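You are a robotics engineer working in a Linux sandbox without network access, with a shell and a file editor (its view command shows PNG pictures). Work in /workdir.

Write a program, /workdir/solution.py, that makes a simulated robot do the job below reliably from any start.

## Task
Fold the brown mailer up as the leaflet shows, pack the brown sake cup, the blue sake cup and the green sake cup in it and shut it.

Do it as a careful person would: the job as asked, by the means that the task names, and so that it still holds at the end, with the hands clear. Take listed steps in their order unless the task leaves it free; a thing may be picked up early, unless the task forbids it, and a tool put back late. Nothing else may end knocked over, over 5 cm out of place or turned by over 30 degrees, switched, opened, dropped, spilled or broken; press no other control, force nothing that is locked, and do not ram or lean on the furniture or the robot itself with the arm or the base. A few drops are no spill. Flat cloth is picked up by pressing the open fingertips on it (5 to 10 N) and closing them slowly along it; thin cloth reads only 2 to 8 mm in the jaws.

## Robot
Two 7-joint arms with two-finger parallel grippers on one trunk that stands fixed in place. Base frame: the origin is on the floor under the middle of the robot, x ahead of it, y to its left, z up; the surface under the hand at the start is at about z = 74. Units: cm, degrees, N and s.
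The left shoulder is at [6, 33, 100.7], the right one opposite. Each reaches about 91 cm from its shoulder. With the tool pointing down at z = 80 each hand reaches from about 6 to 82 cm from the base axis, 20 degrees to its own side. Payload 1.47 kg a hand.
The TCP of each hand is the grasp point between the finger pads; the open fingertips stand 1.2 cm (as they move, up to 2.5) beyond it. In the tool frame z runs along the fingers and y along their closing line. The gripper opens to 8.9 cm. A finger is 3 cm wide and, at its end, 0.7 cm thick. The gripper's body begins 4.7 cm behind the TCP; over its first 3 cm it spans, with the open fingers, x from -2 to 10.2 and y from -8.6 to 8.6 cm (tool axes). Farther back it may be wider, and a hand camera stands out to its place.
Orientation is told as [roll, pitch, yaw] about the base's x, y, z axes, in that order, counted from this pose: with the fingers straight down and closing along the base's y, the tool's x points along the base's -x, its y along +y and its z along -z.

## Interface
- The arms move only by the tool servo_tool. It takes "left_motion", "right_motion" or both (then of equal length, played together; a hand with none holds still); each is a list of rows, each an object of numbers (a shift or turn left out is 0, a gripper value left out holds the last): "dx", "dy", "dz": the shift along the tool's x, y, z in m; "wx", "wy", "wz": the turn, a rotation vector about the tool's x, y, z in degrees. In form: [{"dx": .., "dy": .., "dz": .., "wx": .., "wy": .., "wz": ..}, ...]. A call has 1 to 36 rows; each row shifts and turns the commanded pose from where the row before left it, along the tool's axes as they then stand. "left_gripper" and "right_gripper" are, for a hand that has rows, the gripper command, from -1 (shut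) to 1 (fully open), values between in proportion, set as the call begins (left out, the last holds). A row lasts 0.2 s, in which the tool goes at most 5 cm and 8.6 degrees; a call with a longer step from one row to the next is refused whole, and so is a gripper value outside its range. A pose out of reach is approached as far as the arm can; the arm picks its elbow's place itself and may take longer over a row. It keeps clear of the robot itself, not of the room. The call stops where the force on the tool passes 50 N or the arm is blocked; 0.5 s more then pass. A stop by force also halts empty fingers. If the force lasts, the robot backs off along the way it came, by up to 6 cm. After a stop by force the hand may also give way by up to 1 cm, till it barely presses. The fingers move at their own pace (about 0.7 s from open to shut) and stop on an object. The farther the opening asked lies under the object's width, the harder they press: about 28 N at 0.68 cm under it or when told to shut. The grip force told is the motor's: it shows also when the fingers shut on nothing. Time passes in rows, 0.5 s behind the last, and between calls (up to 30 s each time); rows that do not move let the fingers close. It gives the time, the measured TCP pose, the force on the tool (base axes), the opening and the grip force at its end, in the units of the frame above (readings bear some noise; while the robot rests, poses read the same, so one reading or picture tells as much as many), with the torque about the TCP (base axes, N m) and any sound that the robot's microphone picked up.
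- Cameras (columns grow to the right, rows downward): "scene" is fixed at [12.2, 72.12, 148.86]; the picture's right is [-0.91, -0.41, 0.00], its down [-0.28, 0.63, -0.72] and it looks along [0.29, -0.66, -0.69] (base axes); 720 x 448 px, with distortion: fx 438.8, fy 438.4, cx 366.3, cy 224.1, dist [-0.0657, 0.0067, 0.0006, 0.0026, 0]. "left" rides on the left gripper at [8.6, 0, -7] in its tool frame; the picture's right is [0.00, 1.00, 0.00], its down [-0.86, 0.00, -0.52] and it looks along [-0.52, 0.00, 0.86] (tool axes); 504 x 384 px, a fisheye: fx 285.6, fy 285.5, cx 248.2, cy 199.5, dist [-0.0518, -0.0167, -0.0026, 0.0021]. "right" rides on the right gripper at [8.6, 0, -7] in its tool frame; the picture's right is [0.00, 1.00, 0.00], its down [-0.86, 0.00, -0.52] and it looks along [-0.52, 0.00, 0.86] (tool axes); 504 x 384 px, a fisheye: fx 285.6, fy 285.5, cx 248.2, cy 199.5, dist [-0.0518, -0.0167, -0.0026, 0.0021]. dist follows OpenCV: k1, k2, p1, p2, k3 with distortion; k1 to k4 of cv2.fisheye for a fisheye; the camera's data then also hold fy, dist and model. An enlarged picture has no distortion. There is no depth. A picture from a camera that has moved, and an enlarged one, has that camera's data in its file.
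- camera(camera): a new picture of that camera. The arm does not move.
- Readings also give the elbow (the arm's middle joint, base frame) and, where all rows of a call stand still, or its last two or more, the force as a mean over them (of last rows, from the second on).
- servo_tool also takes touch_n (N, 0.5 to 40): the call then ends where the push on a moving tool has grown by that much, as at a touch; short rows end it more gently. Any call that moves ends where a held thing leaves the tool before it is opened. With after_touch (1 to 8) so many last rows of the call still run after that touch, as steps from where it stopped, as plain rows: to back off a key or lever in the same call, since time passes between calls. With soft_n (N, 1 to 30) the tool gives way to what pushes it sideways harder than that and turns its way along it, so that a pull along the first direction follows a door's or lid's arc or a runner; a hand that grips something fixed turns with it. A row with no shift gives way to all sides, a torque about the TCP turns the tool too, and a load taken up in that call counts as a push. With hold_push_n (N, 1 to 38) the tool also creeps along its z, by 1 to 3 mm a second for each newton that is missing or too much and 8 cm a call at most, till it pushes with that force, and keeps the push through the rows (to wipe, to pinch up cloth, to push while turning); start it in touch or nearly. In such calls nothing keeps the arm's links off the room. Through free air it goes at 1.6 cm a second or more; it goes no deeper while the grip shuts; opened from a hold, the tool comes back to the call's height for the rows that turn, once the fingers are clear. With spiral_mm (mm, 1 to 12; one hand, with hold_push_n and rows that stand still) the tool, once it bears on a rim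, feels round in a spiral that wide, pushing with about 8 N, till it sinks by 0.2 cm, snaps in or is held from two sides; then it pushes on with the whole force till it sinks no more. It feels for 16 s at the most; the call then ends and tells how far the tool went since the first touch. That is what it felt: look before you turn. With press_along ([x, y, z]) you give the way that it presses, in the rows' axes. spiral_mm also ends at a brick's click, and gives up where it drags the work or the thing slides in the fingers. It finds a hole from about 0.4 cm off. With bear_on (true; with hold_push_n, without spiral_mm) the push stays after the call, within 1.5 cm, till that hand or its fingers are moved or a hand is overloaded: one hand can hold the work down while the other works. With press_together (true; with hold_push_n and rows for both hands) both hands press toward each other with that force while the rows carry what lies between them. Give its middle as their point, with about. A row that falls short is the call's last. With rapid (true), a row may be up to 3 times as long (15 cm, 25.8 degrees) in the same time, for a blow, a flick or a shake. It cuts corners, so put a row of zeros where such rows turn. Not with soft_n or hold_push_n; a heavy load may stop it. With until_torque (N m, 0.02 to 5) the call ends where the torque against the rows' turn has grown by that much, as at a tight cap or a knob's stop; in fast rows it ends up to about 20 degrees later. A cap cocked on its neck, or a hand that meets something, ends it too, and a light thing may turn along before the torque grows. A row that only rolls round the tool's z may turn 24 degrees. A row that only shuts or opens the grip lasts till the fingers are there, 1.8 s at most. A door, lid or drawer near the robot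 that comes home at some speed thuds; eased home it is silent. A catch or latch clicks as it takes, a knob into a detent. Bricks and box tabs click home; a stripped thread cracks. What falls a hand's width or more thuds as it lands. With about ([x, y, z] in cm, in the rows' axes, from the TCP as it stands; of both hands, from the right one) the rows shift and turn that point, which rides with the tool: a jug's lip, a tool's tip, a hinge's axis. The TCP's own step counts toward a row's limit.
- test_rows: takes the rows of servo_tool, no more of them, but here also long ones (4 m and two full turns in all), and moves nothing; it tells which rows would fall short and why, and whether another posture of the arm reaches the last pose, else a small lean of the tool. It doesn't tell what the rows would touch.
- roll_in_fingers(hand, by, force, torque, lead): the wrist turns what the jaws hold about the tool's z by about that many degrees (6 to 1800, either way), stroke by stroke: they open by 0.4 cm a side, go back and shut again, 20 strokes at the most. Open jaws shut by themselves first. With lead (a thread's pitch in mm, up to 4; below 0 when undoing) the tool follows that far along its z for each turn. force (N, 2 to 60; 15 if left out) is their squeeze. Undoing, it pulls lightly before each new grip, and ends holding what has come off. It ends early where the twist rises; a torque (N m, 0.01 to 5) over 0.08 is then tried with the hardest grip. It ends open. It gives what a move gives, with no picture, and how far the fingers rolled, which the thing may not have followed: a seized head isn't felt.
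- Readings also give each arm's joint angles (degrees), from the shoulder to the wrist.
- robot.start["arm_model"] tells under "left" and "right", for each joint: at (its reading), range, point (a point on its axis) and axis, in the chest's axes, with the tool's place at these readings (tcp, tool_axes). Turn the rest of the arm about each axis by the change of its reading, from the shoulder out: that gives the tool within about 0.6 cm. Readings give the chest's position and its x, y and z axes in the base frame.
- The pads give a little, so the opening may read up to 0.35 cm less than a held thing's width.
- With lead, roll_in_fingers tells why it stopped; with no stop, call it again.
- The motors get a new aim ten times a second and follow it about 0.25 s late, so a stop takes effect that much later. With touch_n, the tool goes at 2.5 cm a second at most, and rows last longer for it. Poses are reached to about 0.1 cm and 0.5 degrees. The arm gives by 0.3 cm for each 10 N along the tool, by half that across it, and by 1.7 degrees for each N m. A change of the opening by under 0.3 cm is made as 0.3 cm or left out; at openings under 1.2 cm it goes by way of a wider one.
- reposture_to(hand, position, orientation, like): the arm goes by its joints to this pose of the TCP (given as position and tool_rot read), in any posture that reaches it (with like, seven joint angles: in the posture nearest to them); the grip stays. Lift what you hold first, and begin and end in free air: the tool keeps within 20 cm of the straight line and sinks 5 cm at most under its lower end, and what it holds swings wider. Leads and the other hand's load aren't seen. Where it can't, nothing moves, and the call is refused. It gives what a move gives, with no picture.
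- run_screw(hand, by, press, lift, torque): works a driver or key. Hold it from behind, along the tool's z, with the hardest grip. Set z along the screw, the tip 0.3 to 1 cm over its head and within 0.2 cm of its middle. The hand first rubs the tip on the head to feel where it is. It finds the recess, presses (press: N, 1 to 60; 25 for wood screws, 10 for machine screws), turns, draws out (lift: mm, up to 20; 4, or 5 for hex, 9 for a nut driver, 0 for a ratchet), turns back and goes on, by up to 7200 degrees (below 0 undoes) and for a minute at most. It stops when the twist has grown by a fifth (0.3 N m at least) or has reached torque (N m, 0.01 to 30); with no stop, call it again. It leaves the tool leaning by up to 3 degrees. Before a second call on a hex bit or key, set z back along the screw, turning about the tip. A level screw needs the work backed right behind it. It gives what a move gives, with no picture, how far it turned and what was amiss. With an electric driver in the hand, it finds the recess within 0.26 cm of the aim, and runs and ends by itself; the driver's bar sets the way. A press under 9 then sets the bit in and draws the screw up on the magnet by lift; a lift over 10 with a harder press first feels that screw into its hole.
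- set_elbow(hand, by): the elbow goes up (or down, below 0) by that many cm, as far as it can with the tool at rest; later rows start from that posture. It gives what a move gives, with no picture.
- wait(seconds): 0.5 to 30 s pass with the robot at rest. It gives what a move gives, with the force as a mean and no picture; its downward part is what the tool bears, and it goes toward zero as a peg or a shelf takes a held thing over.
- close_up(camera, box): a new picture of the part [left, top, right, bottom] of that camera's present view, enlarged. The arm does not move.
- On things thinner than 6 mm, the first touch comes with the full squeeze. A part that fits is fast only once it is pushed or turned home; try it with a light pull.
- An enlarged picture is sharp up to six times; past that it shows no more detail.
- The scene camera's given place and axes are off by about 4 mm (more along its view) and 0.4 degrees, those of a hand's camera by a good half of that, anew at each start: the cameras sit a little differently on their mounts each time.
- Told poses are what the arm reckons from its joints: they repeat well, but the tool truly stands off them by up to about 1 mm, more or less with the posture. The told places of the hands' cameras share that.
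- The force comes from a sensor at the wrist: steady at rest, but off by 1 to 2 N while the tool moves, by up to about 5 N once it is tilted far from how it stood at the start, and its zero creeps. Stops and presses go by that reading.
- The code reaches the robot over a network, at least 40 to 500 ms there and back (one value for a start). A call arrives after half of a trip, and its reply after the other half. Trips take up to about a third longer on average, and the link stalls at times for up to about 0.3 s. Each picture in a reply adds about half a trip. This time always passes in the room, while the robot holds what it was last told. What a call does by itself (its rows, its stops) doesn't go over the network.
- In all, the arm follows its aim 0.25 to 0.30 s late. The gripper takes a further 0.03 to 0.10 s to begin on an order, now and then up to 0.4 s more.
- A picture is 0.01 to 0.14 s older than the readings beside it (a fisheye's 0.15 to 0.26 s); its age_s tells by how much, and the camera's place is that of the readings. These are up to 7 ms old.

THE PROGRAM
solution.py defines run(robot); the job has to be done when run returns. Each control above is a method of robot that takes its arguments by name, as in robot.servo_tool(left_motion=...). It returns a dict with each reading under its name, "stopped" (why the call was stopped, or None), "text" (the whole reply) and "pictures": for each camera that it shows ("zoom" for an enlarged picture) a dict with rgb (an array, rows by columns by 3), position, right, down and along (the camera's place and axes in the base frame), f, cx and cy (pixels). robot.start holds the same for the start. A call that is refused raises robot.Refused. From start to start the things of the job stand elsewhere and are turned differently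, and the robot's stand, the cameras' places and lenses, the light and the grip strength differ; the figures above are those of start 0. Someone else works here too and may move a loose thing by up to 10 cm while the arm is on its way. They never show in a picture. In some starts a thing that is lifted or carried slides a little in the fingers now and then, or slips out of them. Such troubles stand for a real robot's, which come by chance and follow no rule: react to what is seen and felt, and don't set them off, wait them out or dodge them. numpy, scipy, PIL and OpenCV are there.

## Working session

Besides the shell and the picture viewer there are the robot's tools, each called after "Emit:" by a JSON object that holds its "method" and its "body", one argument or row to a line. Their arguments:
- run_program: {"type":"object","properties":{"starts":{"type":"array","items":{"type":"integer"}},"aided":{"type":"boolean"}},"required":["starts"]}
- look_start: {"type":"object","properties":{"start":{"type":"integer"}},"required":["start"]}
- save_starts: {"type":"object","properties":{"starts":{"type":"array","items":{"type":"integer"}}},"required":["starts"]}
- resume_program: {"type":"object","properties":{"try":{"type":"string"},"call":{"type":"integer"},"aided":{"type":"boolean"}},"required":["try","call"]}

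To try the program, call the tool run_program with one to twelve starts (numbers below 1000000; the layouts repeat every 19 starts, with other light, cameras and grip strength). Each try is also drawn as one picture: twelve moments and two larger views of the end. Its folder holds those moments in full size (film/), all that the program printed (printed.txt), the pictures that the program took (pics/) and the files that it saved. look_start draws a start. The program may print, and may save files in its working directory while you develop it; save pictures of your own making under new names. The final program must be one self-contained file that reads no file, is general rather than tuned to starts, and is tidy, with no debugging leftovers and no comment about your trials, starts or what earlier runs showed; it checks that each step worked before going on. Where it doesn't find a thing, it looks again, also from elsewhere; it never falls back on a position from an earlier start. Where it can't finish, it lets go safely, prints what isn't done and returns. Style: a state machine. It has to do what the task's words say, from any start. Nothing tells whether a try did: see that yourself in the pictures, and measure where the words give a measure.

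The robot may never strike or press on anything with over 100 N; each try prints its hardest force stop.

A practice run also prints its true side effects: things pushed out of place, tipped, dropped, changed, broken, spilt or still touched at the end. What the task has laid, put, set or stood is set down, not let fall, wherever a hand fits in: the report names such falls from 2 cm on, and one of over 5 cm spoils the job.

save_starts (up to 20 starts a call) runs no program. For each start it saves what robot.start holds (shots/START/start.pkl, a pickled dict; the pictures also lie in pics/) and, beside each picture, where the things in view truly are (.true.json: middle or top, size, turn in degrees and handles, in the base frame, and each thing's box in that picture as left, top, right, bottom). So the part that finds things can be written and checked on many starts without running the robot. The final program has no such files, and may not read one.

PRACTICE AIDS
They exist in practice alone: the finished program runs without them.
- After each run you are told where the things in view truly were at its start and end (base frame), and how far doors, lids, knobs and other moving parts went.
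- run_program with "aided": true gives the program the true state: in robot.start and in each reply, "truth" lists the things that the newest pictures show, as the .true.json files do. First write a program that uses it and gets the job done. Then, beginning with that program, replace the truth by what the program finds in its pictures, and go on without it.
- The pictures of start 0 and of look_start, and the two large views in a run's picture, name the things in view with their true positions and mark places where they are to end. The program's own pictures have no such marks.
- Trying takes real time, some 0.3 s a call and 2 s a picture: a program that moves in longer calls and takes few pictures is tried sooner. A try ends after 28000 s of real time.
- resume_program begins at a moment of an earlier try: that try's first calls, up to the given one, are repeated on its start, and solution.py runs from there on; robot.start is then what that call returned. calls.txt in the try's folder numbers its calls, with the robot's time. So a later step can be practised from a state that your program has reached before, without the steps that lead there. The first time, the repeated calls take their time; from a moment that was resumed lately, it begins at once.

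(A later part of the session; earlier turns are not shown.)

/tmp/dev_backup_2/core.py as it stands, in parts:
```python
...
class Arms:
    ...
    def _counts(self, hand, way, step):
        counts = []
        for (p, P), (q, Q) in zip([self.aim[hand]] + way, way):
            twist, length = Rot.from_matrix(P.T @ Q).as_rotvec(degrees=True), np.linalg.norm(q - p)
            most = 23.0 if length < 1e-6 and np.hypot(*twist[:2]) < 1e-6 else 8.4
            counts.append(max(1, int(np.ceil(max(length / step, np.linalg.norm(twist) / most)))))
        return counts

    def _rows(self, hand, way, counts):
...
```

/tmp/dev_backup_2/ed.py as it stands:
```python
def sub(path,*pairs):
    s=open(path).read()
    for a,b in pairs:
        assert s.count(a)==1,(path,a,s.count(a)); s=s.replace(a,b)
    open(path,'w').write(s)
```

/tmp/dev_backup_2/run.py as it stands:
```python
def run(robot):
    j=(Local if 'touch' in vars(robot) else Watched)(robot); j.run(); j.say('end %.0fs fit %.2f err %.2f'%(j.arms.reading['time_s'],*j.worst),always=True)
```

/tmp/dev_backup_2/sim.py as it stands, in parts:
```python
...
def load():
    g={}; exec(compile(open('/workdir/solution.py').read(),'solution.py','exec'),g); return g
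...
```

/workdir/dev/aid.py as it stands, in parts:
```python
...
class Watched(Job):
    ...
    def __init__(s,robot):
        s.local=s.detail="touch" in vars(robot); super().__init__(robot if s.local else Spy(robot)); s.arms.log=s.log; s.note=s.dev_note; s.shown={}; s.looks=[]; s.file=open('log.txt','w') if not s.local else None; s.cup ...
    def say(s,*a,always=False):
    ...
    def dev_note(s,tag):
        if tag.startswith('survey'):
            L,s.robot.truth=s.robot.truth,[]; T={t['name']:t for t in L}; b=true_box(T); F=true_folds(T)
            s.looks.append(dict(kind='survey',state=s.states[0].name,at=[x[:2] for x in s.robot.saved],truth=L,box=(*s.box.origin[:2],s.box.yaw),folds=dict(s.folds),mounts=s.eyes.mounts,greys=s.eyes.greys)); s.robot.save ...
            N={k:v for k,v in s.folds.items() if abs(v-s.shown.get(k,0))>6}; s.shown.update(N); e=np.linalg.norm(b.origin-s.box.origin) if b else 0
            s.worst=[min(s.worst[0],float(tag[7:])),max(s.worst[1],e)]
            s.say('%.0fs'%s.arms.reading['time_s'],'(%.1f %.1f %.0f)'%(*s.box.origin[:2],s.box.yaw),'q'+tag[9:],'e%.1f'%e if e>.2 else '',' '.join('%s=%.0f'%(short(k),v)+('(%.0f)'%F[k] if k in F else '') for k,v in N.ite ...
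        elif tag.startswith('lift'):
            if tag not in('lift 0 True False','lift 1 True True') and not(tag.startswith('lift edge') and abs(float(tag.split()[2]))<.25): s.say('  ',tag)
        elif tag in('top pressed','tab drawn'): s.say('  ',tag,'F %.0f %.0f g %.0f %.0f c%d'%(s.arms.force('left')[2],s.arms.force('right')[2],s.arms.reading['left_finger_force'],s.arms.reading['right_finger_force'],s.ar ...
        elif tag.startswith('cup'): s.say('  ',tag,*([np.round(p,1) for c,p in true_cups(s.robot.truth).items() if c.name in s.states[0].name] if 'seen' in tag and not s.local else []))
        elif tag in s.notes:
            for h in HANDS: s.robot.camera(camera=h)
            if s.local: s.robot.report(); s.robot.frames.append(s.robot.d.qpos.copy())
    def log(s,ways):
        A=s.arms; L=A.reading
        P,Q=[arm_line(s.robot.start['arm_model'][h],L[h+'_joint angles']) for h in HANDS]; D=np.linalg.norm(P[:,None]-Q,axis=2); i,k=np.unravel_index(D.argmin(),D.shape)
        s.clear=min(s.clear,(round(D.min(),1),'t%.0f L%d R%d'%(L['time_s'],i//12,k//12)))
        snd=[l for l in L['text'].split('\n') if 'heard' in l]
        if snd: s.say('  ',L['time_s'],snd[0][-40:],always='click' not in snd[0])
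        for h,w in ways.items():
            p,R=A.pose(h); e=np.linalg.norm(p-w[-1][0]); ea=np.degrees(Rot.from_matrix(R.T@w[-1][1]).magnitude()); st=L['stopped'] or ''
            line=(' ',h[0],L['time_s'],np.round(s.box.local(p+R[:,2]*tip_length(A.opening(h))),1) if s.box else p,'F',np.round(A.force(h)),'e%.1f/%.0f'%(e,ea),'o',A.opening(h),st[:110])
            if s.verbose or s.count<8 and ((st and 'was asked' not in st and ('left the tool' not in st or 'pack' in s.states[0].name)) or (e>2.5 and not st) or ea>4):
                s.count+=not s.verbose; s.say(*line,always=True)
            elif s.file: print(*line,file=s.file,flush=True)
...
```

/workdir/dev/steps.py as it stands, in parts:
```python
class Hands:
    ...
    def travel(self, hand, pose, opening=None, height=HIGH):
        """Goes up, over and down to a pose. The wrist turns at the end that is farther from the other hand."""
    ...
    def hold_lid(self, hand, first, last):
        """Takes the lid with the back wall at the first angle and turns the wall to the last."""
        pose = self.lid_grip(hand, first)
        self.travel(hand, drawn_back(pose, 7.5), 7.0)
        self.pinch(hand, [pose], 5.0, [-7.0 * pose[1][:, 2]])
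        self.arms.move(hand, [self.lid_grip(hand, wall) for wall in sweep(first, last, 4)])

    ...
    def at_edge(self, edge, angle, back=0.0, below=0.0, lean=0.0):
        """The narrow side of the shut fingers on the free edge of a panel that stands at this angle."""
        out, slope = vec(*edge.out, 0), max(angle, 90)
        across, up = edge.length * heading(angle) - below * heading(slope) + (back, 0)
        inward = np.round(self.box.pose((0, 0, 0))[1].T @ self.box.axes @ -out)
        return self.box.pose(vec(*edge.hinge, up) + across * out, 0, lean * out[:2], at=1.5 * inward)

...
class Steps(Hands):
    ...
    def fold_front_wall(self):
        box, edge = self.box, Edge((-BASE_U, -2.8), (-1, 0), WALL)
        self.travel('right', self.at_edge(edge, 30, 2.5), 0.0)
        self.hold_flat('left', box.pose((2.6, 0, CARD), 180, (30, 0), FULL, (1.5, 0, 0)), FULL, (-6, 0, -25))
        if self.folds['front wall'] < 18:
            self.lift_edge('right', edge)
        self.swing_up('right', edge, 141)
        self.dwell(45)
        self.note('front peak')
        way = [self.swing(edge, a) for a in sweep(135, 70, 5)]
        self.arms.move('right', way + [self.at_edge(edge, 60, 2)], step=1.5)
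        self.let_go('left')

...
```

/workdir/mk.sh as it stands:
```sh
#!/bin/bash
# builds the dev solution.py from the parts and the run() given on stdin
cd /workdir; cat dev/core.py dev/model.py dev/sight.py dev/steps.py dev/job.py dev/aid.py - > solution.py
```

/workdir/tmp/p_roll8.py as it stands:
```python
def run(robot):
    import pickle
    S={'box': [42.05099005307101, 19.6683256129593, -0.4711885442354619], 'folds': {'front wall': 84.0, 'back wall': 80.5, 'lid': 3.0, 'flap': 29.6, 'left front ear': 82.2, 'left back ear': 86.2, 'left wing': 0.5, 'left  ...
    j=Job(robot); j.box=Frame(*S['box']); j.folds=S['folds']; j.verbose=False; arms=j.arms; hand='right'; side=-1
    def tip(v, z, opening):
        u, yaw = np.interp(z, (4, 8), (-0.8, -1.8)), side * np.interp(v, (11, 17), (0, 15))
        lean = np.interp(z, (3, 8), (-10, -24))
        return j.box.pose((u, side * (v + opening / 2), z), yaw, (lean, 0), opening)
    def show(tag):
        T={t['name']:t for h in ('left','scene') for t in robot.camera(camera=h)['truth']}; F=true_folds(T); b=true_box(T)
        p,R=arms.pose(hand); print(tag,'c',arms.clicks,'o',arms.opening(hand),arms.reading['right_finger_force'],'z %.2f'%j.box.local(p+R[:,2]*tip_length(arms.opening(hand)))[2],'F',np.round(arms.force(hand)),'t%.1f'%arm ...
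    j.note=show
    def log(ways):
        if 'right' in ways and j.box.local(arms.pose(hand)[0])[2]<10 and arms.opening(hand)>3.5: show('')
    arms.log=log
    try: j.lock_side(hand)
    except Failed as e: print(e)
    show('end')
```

Emit:
{"method": "resume_program", "body": {
  "try": "040_start2017",
  "call": 221,
  "aided": true
}}

```text
start 2017: the program ran to its end; ended at 645 s after 16 calls; force stops 0; side effects: cup box lid is still touched; cup box left dust is still touched; cup box right inner is still touched; picture: runs/049_start2017/film.png
truly, at the start (base frame, cm): brown mailer middle [36.3, 18.4, 74.1], turned -118.0 degrees; sake cup middle [44.1, -20.6, 76.8], turned -86.0 degrees; brown mailer inside top [36.6, 18.2, 74.3], turned -118.0 degrees; sake cup middle [35.6, -21.2, 76.8], turned -86.0 degrees; sake cup middle [27.1, -21.8, 76.8], turned -86.0 degrees; brown mailer back wall middle [43.6, 14.5, 74.1], turned to -0.0 degrees (shut 90.0, open 0.0); brown mailer lid middle [50.8, 10.7, 74.1], turned to -0.0 degrees (shut 90.0, open 0.0); brown mailer right back ear middle [37.9, 4.2, 74.1], turned to 0.0 degrees (shut 90.0, open 0.0); brown mailer right lid wing middle [45.6, 1.0, 74.1], turned to 0.0 degrees (shut 90.0, open 0.0); brown mailer left back ear middle [49.0, 25.0, 74.1], turned to 0.0 degrees (shut 90.0, open 0.0); brown mailer left lid wing middle [56.0, 20.4, 74.1], turned to 0.0 degrees (shut 90.0, open 0.0); brown mailer tuck flap middle [57.6, 7.0, 74.1], turned to -0.0 degrees (shut 90.0, open 0.0); brown mailer right outer wall middle [30.2, 7.0, 74.1], turned to -0.0 degrees (shut 90.0, open 0.0); brown mailer left outer wall middle [42.4, 29.9, 74.1], turned to -0.0 degrees (shut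 90.0, open 0.0); brown mailer front wall middle [29.0, 22.3, 74.1], turned to 0.0 degrees (shut 90.0, open 0.0); brown mailer right wall top middle [28.5, 3.9, 74.1], turned to -0.0 degrees (shut 90.0, open 0.0)
truly, at the end (base frame, cm): brown mailer middle [41.8, 19.6, 74.2], turned -90.0 degrees; sake cup middle [44.1, -20.6, 76.8], turned -86.0 degrees; sake cup middle [27.1, -21.8, 76.8], turned -86.0 degrees; brown mailer right wall top middle [41.7, 6.0, 79.4], turned to 53.4 degrees (shut 90.0, open 0.0); brown mailer left lid wing middle [47.3, 30.6, 85.4], turned to -0.0 degrees (shut 90.0, open 0.0); brown mailer right inner wall middle [41.7, 9.0, 80.5], turned to 61.4 degrees (shut 90.0, open 0.0); brown mailer right outer wall middle [41.7, 7.8, 76.6], turned to 51.7 degrees (shut 90.0, open 0.0); brown mailer right front ear middle [38.5, 9.9, 77.4], turned to 84.5 degrees (shut 90.0, open 0.0); brown mailer right back ear middle [44.8, 9.9, 77.2], turned to 84.4 degrees (shut 90.0, open 0.0); brown mailer right lid wing middle [47.2, 8.6, 85.4], turned to 0.1 degrees (shut 90.0, open 0.0); brown mailer lid middle [47.2, 19.6, 85.4], turned to 2.3 degrees (shut 90.0, open 0.0); brown mailer left back ear middle [44.9, 29.6, 77.2], turned to 77.1 degrees (shut 90.0, open 0.0); brown mailer tuck flap middle [45.8, 19.6, 92.8], turned to 31.2 degrees (shut 90.0, open 0.0); brown mailer left front ear middle [38.6, 29.3, 77.4], turned to 85.4 degrees (shut 90.0, open 0.0); brown mailer back wall middle [47.1, 19.6, 77.3], turned to 87.5 degrees (shut 90.0, open 0.0); brown mailer front wall middle [36.3, 19.6, 77.3], turned to 83.0 degrees (shut 90.0, open 0.0)
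truly, parts that move: brown mailer back wall turns from 90 (shut) to 0 (open) degrees: -0 at the start, -0 to 90.5 on the way, 87.5 at the end; brown mailer lid turns from 90 (shut) to 0 (open) degrees: -0 at the start, -0 to 2.4 on the way, 2.3 at the end; brown mailer right back ear turns from 90 (shut) to 0 (open) degrees: 0 at the start, 0 to 84.4 on the way, 84.4 at the end; brown mailer right lid wing turns from 90 (shut) to 0 (open) degrees: 0 at the start, 0 to 0.1 on the way, 0.1 at the end; brown mailer left back ear turns from 90 (shut) to 0 (open) degrees: 0 at the start, 0 to 77.1 on the way, 77.1 at the end; brown mailer left lid wing turns from 90 (shut) to 0 (open) degrees: 0 at the start, -0.1 to 0 on the way, -0 at the end; brown mailer tuck flap turns from 90 (shut) to 0 (open) degrees: -0 at the start, -0 to 31.2 on the way, 31.2 at the end; brown mailer right outer wall turns from 90 (shut) to 0 (open) degrees: -0 at the start, -0 to 88.8 on the way, 51.7 at the end
 c 0 o 5.36 0.1 z 7.55 F [-1.  0.  0.] t639.7 Rtop=48.1 Rin=60.3 Rout=52.0
 c 0 o 5.36 0.2 z 5.71 F [-1.  0. -0.] t641.6 Rtop=53.1 Rin=61.3 Rout=52.2
 c 0 o 5.36 0.2 z 5.71 F [-1. -0. -0.] t644.0 Rtop=53.4 Rin=61.4 Rout=51.7
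the right hand does not reach its place
end c 0 o 5.36 0.2 z 5.71 F [-1. -0. -0.] t644.0 Rtop=53.4 Rin=61.4 Rout=51.7
```

```bash
cd /workdir && python3 - <<'EOF'
s=open('/workdir/tmp/p_roll8.py').read()
s=s[:s.index("    j.note=show")]+'''    tip=partial(j.straddle_side,hand)
    j.hold_lid('left',80,83); j.travel(hand,tip(16.5, 6.0, 5.3, 35),5.3)
    print(arms.reading['right_joint angles'],arms.reading['right_elbow'],arms.reading['left_elbow'],robot.start.get('arm_model',{}).get('right',{}).get('range'))
    def test(way):
        c=arms._counts(hand,way,1.0); r=robot.test_rows(right_motion=arms._rows(hand,way,c)); print(sum(c),r['text'][:330].replace('\\n',' '))
    test([tip(15.3, 3.9, 5.3, 35), tip(12.2, 4.9, 5.3, 30),tip(10.3, 5.0, 5.3, 25)])
    test([tip(16.5, 6.0, 5.3, 25),tip(15.3, 4.2, 5.3, 25), tip(12.2, 4.9, 5.3, 25),tip(10.3, 5.0, 5.3, 20)])
'''
open('/workdir/tmp/p_roll9.py','w').write(s)
EOF
./mk.sh < tmp/p_roll9.py; python3 - <<'EOF'
import pickle,numpy as np
M=pickle.load(open('/workdir/shots/0/start.pkl','rb'))['arm_model']
for h in M: print(h,M[h]['range'])
EOF
```

```text
left [[-175.0, 175.0], [-116.0, 118.0], [-175.0, 175.0], [-3.0, 181.0], [-175.0, 175.0], [-95.0, 178.0], [-175.0, 175.0]]
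right [[-175.0, 175.0], [-116.0, 118.0], [-175.0, 175.0], [-3.0, 181.0], [-175.0, 175.0], [-95.0, 178.0], [-175.0, 175.0]]
```

Emit:
{"method": "resume_program", "body": {
  "try": "040_start2017",
  "call": 221,
  "aided": true
}}

```text
start 2017: the program ran to its end; ended at 640 s after 7 calls; force stops 0; side effects: cup box lid is still touched; cup box left dust is still touched; picture: runs/050_start2017/film.png
truly, at the start (base frame, cm): brown mailer middle [36.3, 18.4, 74.1], turned -118.0 degrees; sake cup middle [44.1, -20.6, 76.8], turned -86.0 degrees; brown mailer inside top [36.6, 18.2, 74.3], turned -118.0 degrees; sake cup middle [35.6, -21.2, 76.8], turned -86.0 degrees; sake cup middle [27.1, -21.8, 76.8], turned -86.0 degrees; brown mailer back wall middle [43.6, 14.5, 74.1], turned to -0.0 degrees (shut 90.0, open 0.0); brown mailer lid middle [50.8, 10.7, 74.1], turned to -0.0 degrees (shut 90.0, open 0.0); brown mailer right back ear middle [37.9, 4.2, 74.1], turned to 0.0 degrees (shut 90.0, open 0.0); brown mailer right lid wing middle [45.6, 1.0, 74.1], turned to 0.0 degrees (shut 90.0, open 0.0); brown mailer left back ear middle [49.0, 25.0, 74.1], turned to 0.0 degrees (shut 90.0, open 0.0); brown mailer left lid wing middle [56.0, 20.4, 74.1], turned to 0.0 degrees (shut 90.0, open 0.0); brown mailer tuck flap middle [57.6, 7.0, 74.1], turned to -0.0 degrees (shut 90.0, open 0.0); brown mailer right outer wall middle [30.2, 7.0, 74.1], turned to -0.0 degrees (shut 90.0, open 0.0); brown mailer left outer wall middle [42.4, 29.9, 74.1], turned to -0.0 degrees (shut 90.0, open 0.0); brown mailer front wall middle [29.0, 22.3, 74.1], turned to 0.0 degrees (shut 90.0, open 0.0); brown mailer right wall top middle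 [28.5, 3.9, 74.1], turned to -0.0 degrees (shut 90.0, open 0.0)
truly, at the end (base frame, cm): brown mailer middle [41.9, 19.6, 74.2], turned -90.0 degrees; sake cup middle [44.1, -20.6, 76.8], turned -86.0 degrees; brown mailer inside top [42.3, 19.6, 74.3], turned -90.0 degrees; sake cup middle [35.6, -21.2, 76.8], turned -86.0 degrees; sake cup middle [27.1, -21.8, 76.8], turned -86.0 degrees; brown mailer left lid wing middle [48.7, 30.6, 85.3], turned to -0.0 degrees (shut 90.0, open 0.0); brown mailer right wall top middle [41.8, 5.9, 79.4], turned to 48.1 degrees (shut 90.0, open 0.0); brown mailer right inner wall middle [41.9, 8.8, 80.8], turned to 60.3 degrees (shut 90.0, open 0.0); brown mailer right outer wall middle [41.9, 7.8, 76.6], turned to 51.4 degrees (shut 90.0, open 0.0); brown mailer right front ear middle [38.6, 9.9, 77.4], turned to 84.5 degrees (shut 90.0, open 0.0); brown mailer lid middle [48.6, 19.6, 85.3], turned to 1.2 degrees (shut 90.0, open 0.0); brown mailer right back ear middle [45.2, 9.7, 77.4], turned to 80.0 degrees (shut 90.0, open 0.0); brown mailer right lid wing middle [48.5, 8.6, 85.3], turned to 0.1 degrees (shut 90.0, open 0.0); brown mailer left back ear middle [45.4, 29.6, 77.4], turned to 77.1 degrees (shut 90.0, open 0.0); brown mailer tuck flap middle [48.0, 19.6, 92.8], turned to 31.2 degrees (shut 90.0, open 0.0); brown mailer back wall middle [47.5, 19.6, 77.3], turned to 81.9 degrees (shut 90.0, open 0.0)
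truly, parts that move: brown mailer back wall turns from 90 (shut) to 0 (open) degrees: -0 at the start, -0 to 81.9 on the way, 81.9 at the end; brown mailer lid turns from 90 (shut) to 0 (open) degrees: -0 at the start, -0 to 1.4 on the way, 1.2 at the end; brown mailer right back ear turns from 90 (shut) to 0 (open) degrees: 0 at the start, 0 to 80 on the way, 80 at the end; brown mailer right lid wing turns from 90 (shut) to 0 (open) degrees: 0 at the start, 0 to 0.1 on the way, 0.1 at the end; brown mailer left back ear turns from 90 (shut) to 0 (open) degrees: 0 at the start, 0 to 77.1 on the way, 77.1 at the end; brown mailer left lid wing turns from 90 (shut) to 0 (open) degrees: 0 at the start, -0.1 to 0 on the way, -0 at the end; brown mailer tuck flap turns from 90 (shut) to 0 (open) degrees: -0 at the start, -0 to 31.2 on the way, 31.2 at the end; brown mailer right outer wall turns from 90 (shut) to 0 (open) degrees: -0 at the start, -0 to 52.2 on the way, 51.4 at the end
[164.8, -25.3, -115.0, 149.0, 24.7, -20.9, -165.8] [21.3, -32.22, 126.21] [14.59, 48.01, 124.91] [[-175.0, 175.0], [-116.0, 118.0], [-175.0, 175.0], [-3.0, 181.0], [-175.0, 175.0], [-95.0, 178.0], [-175.0, 175.0]]
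10 right hand would fall short: row 5, 6, 7, 8, 9, 10 (row 5: joint 1 at its end (1 is at the shoulder); short by 0.7 cm and 1.0 degrees; another posture of the arm reaches the last pose)
12 right hand would fall short: row 2, 3, 4, 6, 7, 8, 9, 10, 11, 12 (row 2: joint 1, 7 at its end (1 is at the shoulder); short by 0.5 cm and 5.0 degrees; another posture of the arm reaches the last pose)
```

```bash
cd /workdir; python3 - <<'EOF'
import pickle,numpy as np
for i in range(19):
    S=pickle.load(open(f'/workdir/shots/{i}/start.pkl','rb'))
    print(i,np.round(S['left_joint angles']).astype(int).tolist(),np.round(S['right_joint angles']).astype(int).tolist(),np.round(S['left_position']).astype(int).tolist(),np.round(S['right_position']).astype(int).tolist()) if i%2==0 else 0
import sys; sys.path.insert(0,'dev')
from ed import sub
sub('dev/aid.py',("""        s.clear=min(s.clear,""","""        s.joints.append((L['time_s'],s.states[0].name if s.states else '',D.min(),L['left_joint angles'],L['right_joint angles'],L['left_position'],L['right_position']))
        s.clear=min(s.clear,"""),("s.looks=[];","s.looks=[]; s.joints=[];"),("pickle.dump(s.looks,open('looks.pkl','wb'))","pickle.dump(s.looks,open('looks.pkl','wb')); pickle.dump(s.joints,open('joints.pkl','wb'))"))
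sub('dev/steps.py',("self.travel('right', self.at_edge(edge, 30, 2.5), 0.0)","self.travel('right', self.at_edge(edge, 30, 2.5), 0.0, height=11)"))
EOF
./mk.sh < dev/run.py
```

```text
0 [32, -6, -3, 111, 0, 76, -150] [77, -37, -44, 122, -24, 87, -139] [45, 11, 105] [40, -23, 107]
2 [71, -22, -48, 118, -16, 78, -151] [79, -34, -48, 127, -25, 78, -138] [45, 23, 104] [41, -21, 102]
4 [40, -12, -14, 124, -3, 67, -153] [78, -36, -45, 124, -25, 84, -138] [44, 16, 100] [41, -22, 105]
6 [39, -16, -15, 126, -4, 70, -154] [74, -43, -41, 123, -27, 92, -139] [43, 18, 101] [38, -26, 108]
8 [39, -15, -14, 116, -4, 79, -153] [83, -28, -49, 118, -21, 82, -139] [43, 17, 107] [43, -18, 106]
10 [40, -11, -13, 114, -3, 77, -152] [82, -26, -50, 123, -20, 75, -140] [44, 14, 105] [43, -18, 102]
12 [40, -10, -13, 118, -2, 72, -152] [85, -24, -50, 114, -18, 83, -140] [44, 14, 103] [43, -16, 107]
14 [103, -34, -74, 118, -33, 75, -138] [107, -34, -73, 120, -34, 75, -132] [49, 22, 99] [47, -17, 98]
16 [44, -17, -7, 119, -2, 78, -142] [101, -46, -68, 117, -42, 86, -135] [38, 10, 106] [48, -25, 101]
18 [39, -16, -15, 125, -4, 71, -154] [81, -30, -47, 117, -21, 85, -139] [43, 18, 102] [42, -19, 107]
```

Emit:
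{"method": "run_program", "body": {
  "starts": [3042,4100],
  "aided": true
}}

```text
start 3042: the program ran to its end; ended at 88 s after 41 calls; force stops 0; side effects: cup box is still touched; cup box front is still touched; picture: runs/051_start3042/film.png
truly, at the start (base frame, cm): brown mailer middle [37.4, 18.8, 74.1], turned -91.0 degrees; sake cup middle [47.8, -20.5, 76.8], turned -82.0 degrees; brown mailer inside top [37.8, 18.8, 74.3], turned -91.0 degrees; sake cup middle [39.4, -21.7, 76.8], turned -82.0 degrees; sake cup middle [30.9, -22.8, 76.8], turned -82.0 degrees; brown mailer tuck flap middle [61.6, 18.4, 74.1], turned to -0.0 degrees (shut 90.0, open 0.0); mailer leaflet middle [77.4, 12.3, 87.3], turned -90.0 degrees; brown mailer lid middle [53.9, 18.5, 74.1], turned to -0.0 degrees (shut 90.0, open 0.0); brown mailer left lid wing middle [54.0, 29.5, 74.1], turned to 0.0 degrees (shut 90.0, open 0.0); order board middle [39.4, -21.7, 74.4], turned -82.0 degrees; brown mailer right lid wing middle [53.7, 7.5, 74.1], turned to 0.0 degrees (shut 90.0, open 0.0); brown mailer back wall middle [45.7, 18.6, 74.1], turned to -0.0 degrees (shut 90.0, open 0.0); brown mailer left back ear middle [45.8, 30.4, 74.1], turned to 0.0 degrees (shut 90.0, open 0.0); brown mailer right back ear middle [45.4, 6.9, 74.1], turned to 0.0 degrees (shut 90.0, open 0.0); brown mailer right inner wall middle [37.1, -1.1, 74.1], turned to -0.0 degrees (shut 90.0, open 0.0); brown mailer right wall top middle [37.1, 2.3, 74.1], turned to -0.0 degrees (shut 90.0, open 0.0)
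truly, at the end (base frame, cm): brown mailer middle [35.9, 16.5, 74.1], turned -91.0 degrees; sake cup middle [47.8, -20.5, 76.8], turned -82.0 degrees; brown mailer inside top [36.3, 16.5, 74.3], turned -91.0 degrees; sake cup middle [39.4, -21.7, 76.8], turned -82.0 degrees; sake cup middle [30.9, -22.8, 76.8], turned -82.0 degrees; brown mailer front wall middle [28.5, 16.6, 76.3], turned to 42.9 degrees (shut 90.0, open 0.0); brown mailer back wall middle [44.2, 16.4, 74.1], turned to 0.0 degrees (shut 90.0, open 0.0); brown mailer right front ear middle [28.4, 4.8, 76.2], turned to 0.0 degrees (shut 90.0, open 0.0); brown mailer left outer wall middle [36.0, 29.5, 74.1], turned to 0.0 degrees (shut 90.0, open 0.0); brown mailer right outer wall middle [35.8, 3.5, 74.1], turned to 0.0 degrees (shut 90.0, open 0.0); brown mailer left back ear middle [44.2, 28.2, 74.2], turned to 0.0 degrees (shut 90.0, open 0.0); brown mailer right back ear middle [43.9, 4.6, 74.2], turned to 0.0 degrees (shut 90.0, open 0.0); brown mailer lid middle [52.3, 16.3, 74.1], turned to -0.0 degrees (shut 90.0, open 0.0); brown mailer left front ear middle [28.7, 28.3, 76.2], turned to 0.0 degrees (shut 90.0, open 0.0); brown mailer left wall top middle [36.1, 33.0, 74.2], turned to -0.0 degrees (shut 90.0, open 0.0); brown mailer right wall top middle [35.7, 0.0, 74.2], turned to 0.0 degrees (shut 90.0, open 0.0)
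truly, parts that move: brown mailer tuck flap turns from 90 (shut) to 0 (open) degrees: -0 at the start, -0 to -0 on the way, -0 at the end; brown mailer lid turns from 90 (shut) to 0 (open) degrees: -0 at the start, -0 to -0 on the way, -0 at the end; brown mailer left lid wing turns from 90 (shut) to 0 (open) degrees: 0 at the start, 0 to 0 on the way, 0 at the end; brown mailer right lid wing turns from 90 (shut) to 0 (open) degrees: 0 at the start, 0 to 0 on the way, 0 at the end; brown mailer back wall turns from 90 (shut) to 0 (open) degrees: -0 at the start, -0 to -0 on the way, 0 at the end; brown mailer left back ear turns from 90 (shut) to 0 (open) degrees: 0 at the start, 0 to 0 on the way, 0 at the end; brown mailer right back ear turns from 90 (shut) to 0 (open) degrees: 0 at the start, 0 to 0 on the way, 0 at the end; brown mailer right inner wall turns from 90 (shut) to 0 (open) degrees: -0 at the start, -0 to -0 on the way, -0 at the end
  r 85.4 [-11.4  -2.8   3.3] F [-4.  1. -2.] e7.9/17 o 0.0 
Trouble with "fold up the front wall": the right hand does not reach its place.
  r 86.3 [-11.4  -2.8   3.3] F [-4.  1. -2.] e8.0/0 o 0.0 
Trouble in getting clear: the right hand does not reach its place.
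  r 87.2 [-11.4  -2.8   3.4] F [-4.  0. -1.] e8.0/0 o 0.0 
Trouble in getting clear: the right hand does not reach its place.
  r 88.1 [-11.4  -2.8   3.4] F [-4.  0. -2.] e8.0/0 o 0.0 
Stopped: the right hand does not reach its place.
Not done: fold up the front wall; lift the tuck flap; fold up the back wall; fold in the left ears; fold in the right ears; raise the right outer wall; lock the right inner wall; raise the left outer wall; lock the left inner wall; pack the brown cup; pack the blue cup; pack the green cup; fold the tuck flap; fold the right wing; fold the left wing; shut the lid
end 88s fit 0.97 err 0.14

start 4100: the program ran to its end; ended at 1270 s after 483 calls; force stops 0; side effects: none; picture: runs/051_start4100/film.png
truly, at the start (base frame, cm): brown mailer middle [40.1, 16.0, 74.1], turned -79.0 degrees; sake cup middle [43.9, -21.7, 76.8], turned -97.0 degrees; brown mailer inside top [40.4, 16.1, 74.3], turned -79.0 degrees; sake cup middle [35.5, -20.6, 76.8], turned -97.0 degrees; sake cup middle [27.1, -19.6, 76.8], turned -97.0 degrees; brown mailer tuck flap middle [63.8, 20.8, 74.1], turned to -0.0 degrees (shut 90.0, open 0.0); brown mailer lid middle [56.2, 19.2, 74.1], turned to -0.0 degrees (shut 90.0, open 0.0); brown mailer left lid wing middle [54.0, 30.0, 74.1], turned to 0.0 degrees (shut 90.0, open 0.0); mailer leaflet middle [78.4, 12.5, 87.3], turned -86.0 degrees; brown mailer back wall middle [48.2, 17.6, 74.1], turned to -0.0 degrees (shut 90.0, open 0.0); brown mailer left back ear middle [45.7, 29.1, 74.1], turned to 0.0 degrees (shut 90.0, open 0.0); brown mailer right lid wing middle [58.3, 8.4, 74.1], turned to 0.0 degrees (shut 90.0, open 0.0); order board middle [35.5, -20.6, 74.4], turned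 -97.0 degrees; brown mailer right back ear middle [50.4, 6.1, 74.1], turned to 0.0 degrees (shut 90.0, open 0.0); brown mailer left outer wall middle [37.5, 28.7, 74.1], turned to -0.0 degrees (shut 90.0, open 0.0); brown mailer right inner wall middle [44.0, -3.5, 74.1], turned to -0.0 degrees (shut 90.0, open 0.0)
truly, at the end (base frame, cm): brown mailer right wall top middle [42.2, -2.5, 80.4], turned to 93.9 degrees (shut 90.0, open 0.0); brown mailer left wall top middle [41.9, 16.5, 80.4], turned to 94.1 degrees (shut 90.0, open 0.0); brown mailer right lid wing middle [42.3, -1.5, 77.9], turned to 93.6 degrees (shut 90.0, open 0.0); brown mailer left lid wing middle [42.1, 15.5, 77.9], turned to 95.6 degrees (shut 90.0, open 0.0); brown mailer right outer wall middle [42.2, -2.8, 77.3], turned to 89.6 degrees (shut 90.0, open 0.0); brown mailer left outer wall middle [41.9, 16.9, 77.3], turned to 89.6 degrees (shut 90.0, open 0.0); brown mailer right inner wall middle [42.2, -2.1, 77.3], turned to 85.5 degrees (shut 90.0, open 0.0); brown mailer left inner wall middle [41.9, 16.2, 77.3], turned to 85.3 degrees (shut 90.0, open 0.0); brown mailer lid middle [42.1, 7.0, 80.2], turned to 91.3 degrees (shut 90.0, open 0.0); brown mailer front wall middle [36.9, 7.0, 77.3], turned to 89.2 degrees (shut 90.0, open 0.0); brown mailer back wall middle [47.1, 7.1, 77.3], turned to 91.2 degrees (shut 90.0, open 0.0); order board middle [35.5, -20.6, 74.4], turned -97.0 degrees
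truly, parts that move: brown mailer tuck flap turns from 90 (shut) to 0 (open) degrees: -0 at the start, -0 to 138.6 on the way, 88.3 at the end; brown mailer lid turns from 90 (shut) to 0 (open) degrees: -0 at the start, -3.5 to 91.5 on the way, 91.3 at the end; brown mailer left lid wing turns from 90 (shut) to 0 (open) degrees: 0 at the start, -0.5 to 164.6 on the way, 95.6 at the end; brown mailer back wall turns from 90 (shut) to 0 (open) degrees: -0 at the start, -0 to 137.5 on the way, 91.2 at the end; brown mailer left back ear turns from 90 (shut) to 0 (open) degrees: 0 at the start, -4.2 to 136.5 on the way, 89.5 at the end; brown mailer right lid wing turns from 90 (shut) to 0 (open) degrees: 0 at the start, 0 to 161.8 on the way, 93.6 at the end; brown mailer right back ear turns from 90 (shut) to 0 (open) degrees: 0 at the start, -4.2 to 134.6 on the way, 89.5 at the end; brown mailer left outer wall turns from 90 (shut) to 0 (open) degrees: -0 at the start, -0 to 90.4 on the way, 89.6 at the end
end 1266s fit 0.89 err 0.18
```

```bash
cd /workdir; grep -v "^  [lr] " runs/051_start4100/log.txt | grep -A3 "heard\|drawn" | cut -c1-120 | head -14; tail -12 runs/051_start3042/log.txt | cut -c1-100 | head -7; cat > dev/jt.py <<'EOF'
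import pickle,sys,numpy as np,itertools
R=np.array([[-175,175],[-116,118],[-175,175],[-3,181],[-175,175],[-95,178],[-175,175.]])
for d in sys.argv[1:]:
    J=pickle.load(open(d+'/joints.pkl','rb'))
    for name,g in itertools.groupby(J,key=lambda j:j[1]):
        g=list(g); out=[name[:22].ljust(22),'gap %.1f'%min(j[2] for j in g)]
        for k in (3,4):
            Q=np.array([j[k] for j in g]); m=np.minimum(Q-R[:,0],R[:,1]-Q).min(0)
            out.append(' '.join('%d'%x for x in Q[-1])+' ('+' '.join('J%d:%d'%(i+1,m[i]) for i in range(7) if m[i]<15)+')')
        print(' | '.join(out))
EOF
python3 dev/jt.py runs/051_start4100 runs/051_start3042
```

```text
   660.9 heard: click
   tab drawn F 1 9 g 25 22 c1
   top pressed F -2 19 g 25 22 c1
685s (42.3 20.1 1) q94  b=90 Lout=-6 Rfe=89(89) Rbe=89(89) Rout=89(90) Rtop=89(94) Rin=89(85)  
711s (45.9 5.9 0) q95    
--
   849.5 heard: click
   tab drawn F 0 0 g 16 25 c2
   top pressed F 22 -0 g 22 25 c2
874s (45.8 5.9 -0) q96  f=90 Lfe=89(90) Lbe=89 Lout=89(90) Ltop=89(94) Lin=89(85)  
900s (41.6 7.0 0) q97    
  r 69.9 [-14.2  -2.7   0.6] F [ 0.  0. -0.] e0.1/0 o 0.0 
  r 72.8 [-12.9  -2.8  -0. ] F [-8. -2.  3.] e0.6/1 o 0.0 
  r 75.6 [-12.6  -2.8   2. ] F [-10.  -0.  -1.] e0.3/1 o 0.0 
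  r 77.7 [-11.9  -2.8   3.2] F [-5.  0. -2.] e0.6/0 o 0.0 
  r 79.0 [-11.7  -2.8   3.5] F [-5. -0. -1.] e1.6/0 o 0.0 
  r 80.7 [-15.6  -2.8   3.6] F [ 0.  0. -0.] e1.2/1 o 0.0 
  r 82.5 [-14.1  -2.8   0.3] F [0. 0. 0.] e0.0/0 o 0.0 
fold up the front wall | gap 10.9 | -39 -24 25 124 23 82 69 () | -77 11 119 111 0 64 131 ()
lift the tuck flap     | gap 14.8 | -45 -26 29 124 25 84 67 (J7:13) | -76 11 119 111 0 64 132 ()
fold up the back wall  | gap 17.5 | -130 34 135 125 -10 77 101 () | -81 9 122 111 2 64 130 ()
fold in the left ears  | gap 26.3 | -142 29 138 124 -5 78 91 () | -69 2 111 107 8 64 129 ()
fold in the right ears | gap 26.3 | -141 29 138 124 -5 78 91 () | -72 1 114 106 9 64 128 ()
raise the right outer  | gap 26.8 | -111 51 124 122 -28 86 113 (J4:14) | -68 2 110 106 9 64 128 ()
lock the right inner w | gap 25.1 | -114 49 124 122 -25 85 111 () | -47 7 92 106 2 64 133 ()
raise the left outer w | gap 26.4 | -104 35 127 122 -15 74 121 () | -81 30 119 118 -16 69 135 ()
lock the left inner wa | gap 15.7 | -111 29 131 122 -9 73 115 () | -82 28 120 117 -15 69 133 ()
pack the brown cup     | gap 26.6 | -118 39 138 130 -12 75 119 () | -66 52 121 121 -37 79 156 ()
pack the blue cup      | gap 19.6 | -117 39 138 130 -12 75 119 () | -60 61 121 121 -44 84 161 (J7:13)
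pack the green cup     | gap 22.8 | -117 39 138 130 -12 75 119 () | -60 61 121 120 -44 85 162 (J7:13)
fold the tuck flap     | gap 18.3 | -118 38 139 130 -11 74 118 () | -75 43 123 122 -27 73 148 (J7:0)
fold the right wing    | gap 32.1 | -118 37 138 129 -11 74 117 () | -99 25 136 123 -7 67 131 ()
fold the left wing     | gap 23.4 | -126 34 144 129 -6 73 113 () | -97 26 135 123 -8 67 132 ()
shut the lid           | gap 17.4 | -124 35 142 130 -8 73 114 () | -96 27 135 123 -9 67 132 ()
fold up the front wall | gap 14.5 | -92 -56 52 121 51 109 42 () | 47 -7 -9 113 11 65 123 ()
```

View /workdir/runs/051_start3042/film.png

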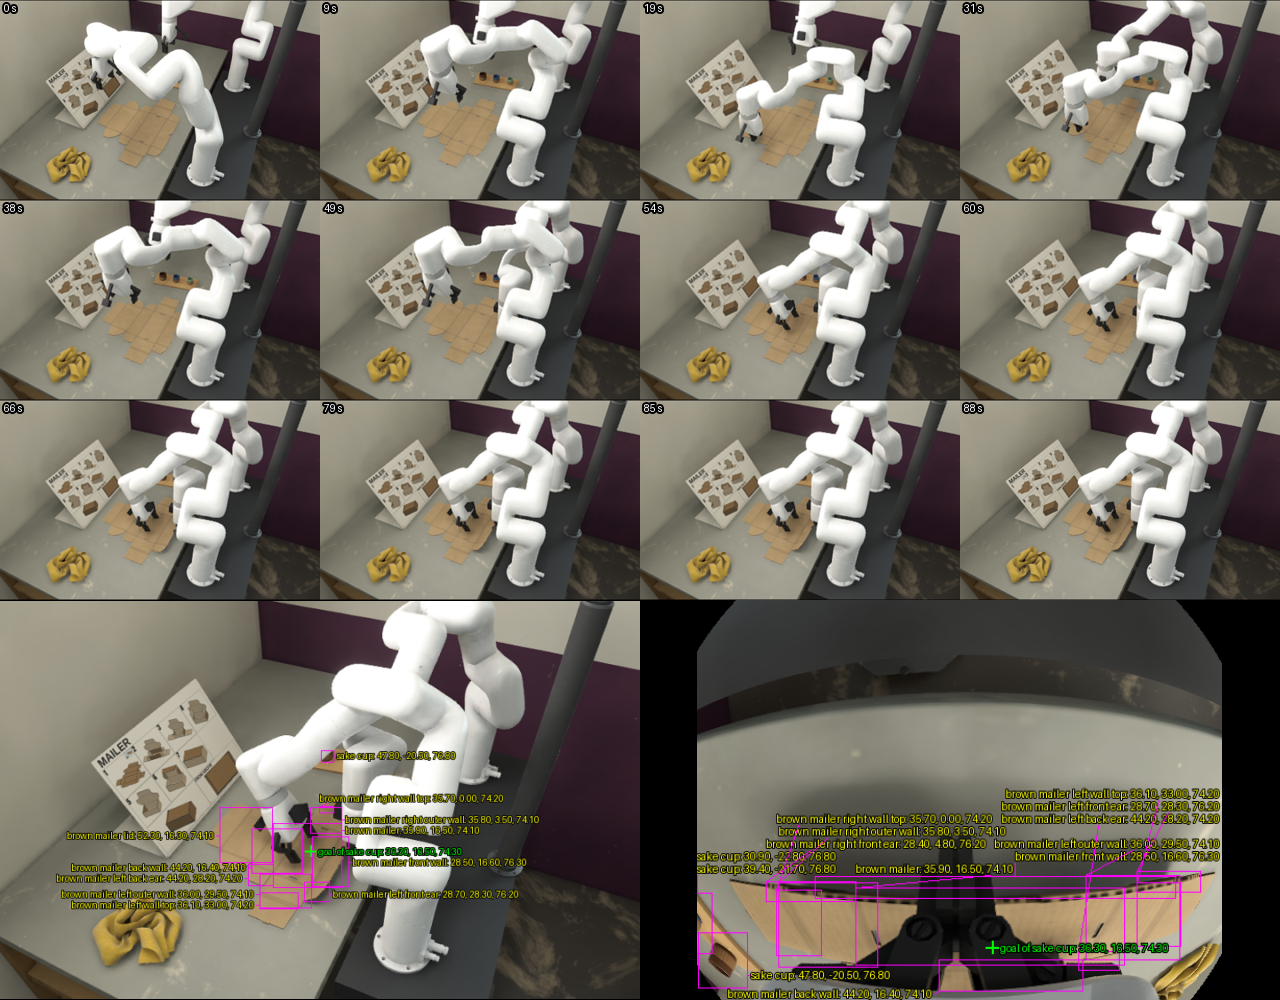

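```bash
cd /workdir; sed -n 122,157p dev/standin.py | cut -c1-250; sed -n 178,193p dev/standin.py | cut -c1-330
```

```text
    def servo_tool(s,left_motion=None,right_motion=None,left_gripper=None,right_gripper=None,touch_n=None,hold_push_n=None,press_along=(0,0,1),**kw):
        M={h:r for h,r in (('l',left_motion),('r',right_motion)) if r}; stopped=None
        for h,g in (('l',left_gripper),('r',right_gripper)):
            if g is not None: s.g[h]=g
        F0={h:s.hand_force(h).copy() for h in M}
        for i in range(len(next(iter(M.values())))):
            st={h:(np.array([M[h][i].get(k,0) for k in('dx','dy','dz')])*100,np.array([M[h][i].get(k,0) for k in('wx','wy','wz')])) for h in M}
            assert all(np.linalg.norm(t)<=5.001 and (np.linalg.norm(w)<=8.601 or np.linalg.norm(w[:2])<1e-3) for t,w in st.values()),'row too long'
            n=50 if not touch_n else max(50,int(max(np.linalg.norm(t) for t,w in st.values())/2.5/.004))
            dd={h:(s.cmd[h][1]@t/n,Rot.from_rotvec(w/n,degrees=True).as_matrix()) for h,(t,w) in st.items()}
            for k in range(n):
                for h,(t,Q) in dd.items(): s.cmd[h]=(s.cmd[h][0]+t,s.cmd[h][1]@Q)
                if hold_push_n:
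                    for h in M:
                        w=s.cmd[h][1]@np.array(press_along,float); s.cmd[h]=(s.cmd[h][0]+w*.004*.2*(hold_push_n+s.F[h]@w),s.cmd[h][1])
                s.tick(s.cmd)
                if k%10==9:
                    s.contacts(); Fc={h:s.hand_force(h) for h in M}
                    s.fmax=max(getattr(s,'fmax',0),*(np.linalg.norm(Fc[h]) for h in M))
                    if touch_n and k>15 and any(np.linalg.norm(Fc[h]-F0[h])>touch_n for h in M): stopped='changed by as much as was asked'; break
                    if any(np.linalg.norm(Fc[h])>70 for h in M): stopped='force'; break
            g=s.hand_gap()
            if g<s.gap: s.gap=g; s.gapat='t%.0f %s'%(s.d.time,' '.join(h+str(np.round(s.cmd[h][0]-[0,0,74]).astype(int)) for h in 'lr'))
            for h in M:
                p,Q=s.cmd[h]; S=np.array([6,33 if h=='l' else -33,100.7]); w=p-24.7*Q[:,2]-S; a=w@Q[:,2]
                k=s.arm[h]; e=k.go(p,Q); mg=np.degrees(np.minimum(k.q-k.lo,k.hi-k.q))
                if e>.3: s.lim[h+'IK']=max(s.lim.get(h+'IK',0),round(e,1))
                if mg.min()<8: n=h+'J%d'%(mg.argmin()+1); s.lim[n]=min(s.lim.get(n,99),round(mg.min()))
                s.far[h]=max(s.far[h],np.hypot(a,np.sqrt(w@w-a*a)-7.6))
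                s.near[h]=min(s.near[h],*(np.hypot(*(p+Q@o-S)[:2])-r for o,r in(((0,0,0),2),((9.2,0,-8.9),2),((0,0,-24),5))))
            if s.film is not None: s.film.append(s.d.qpos.copy())
            if stopped: break
        for k in range(80): s.tick(s.cmd)
        return s.reply(stopped)
    def hand_force(s,h):
        a=s.ix[h][1]; f=s.d.qfrc_constraint[a:a+3].copy(); s.ff=getattr(s,'ff',{}); s.ff[h]=.5*s.ff.get(h,f)+.5*f; return s.ff[h]
    def wait(s,seconds):
        th=s.d.qpos[s.q]; r=s.m.qpos_spring[s.q]; s.m.qpos_spring[s.q]=r+(th-r>.6)*(th-r)*.03*np.log(1+seconds)
        for k in range(50): s.tick(s.cmd)
        return s.reply(None)
    def camera(s,camera): return s.reply(None)
    def reply(s,stopped):
        d=s.d; r={'stopped':stopped,'time_s':round(d.time,1),'text':vars(s).pop('heard',''),'pictures':{}}
        for h,H in (('l','left'),('r','right')):
            b,a,qy,vy=s.ix[h]
            r.update({H+'_position':list(d.xpos[b]*100),H+'_tool_rot':list(Rot.from_matrix(d.xmat[b].reshape(3,3)@R0.T).as_euler('xyz',degrees=True)),H+'_contact_force':list(s.F[h]),H+'_mean force':list(s.F[h]),H+'_joint angles':list(np.degrees(s.arm[h].q)),H+'_opening':round(d.qpos[qy]*200,2),H+'_finger_force':abs(s.fg[h])/2})
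        b=d.body('base'); Q=b.xmat.reshape(3,3)
        r['truth']=[dict(name='brown mailer',centre=[round(float(x)*100,2) for x in b.xpos],yaw=round(float(np.degrees(np.arctan2(Q[1,0],Q[0,0])))-90,1),tilt=round(float(np.degrees(np.arccos(min(1,Q[2,2]))))))]
        r['truth']+=[dict(name='brown mailer '+NAMES[n],now=float(np.degrees(d.qpos[q]))) for n,q in zip(s.cr,s.q)]
        r['truth']+=[dict(name=n+' sake cup',centre=list(d.body(n).xpos*100),size=[w,w,3.8]) for n,w in(('brown',4.4),('blue',4.0),('green',3.6))]
        return r
    def report(s):
```

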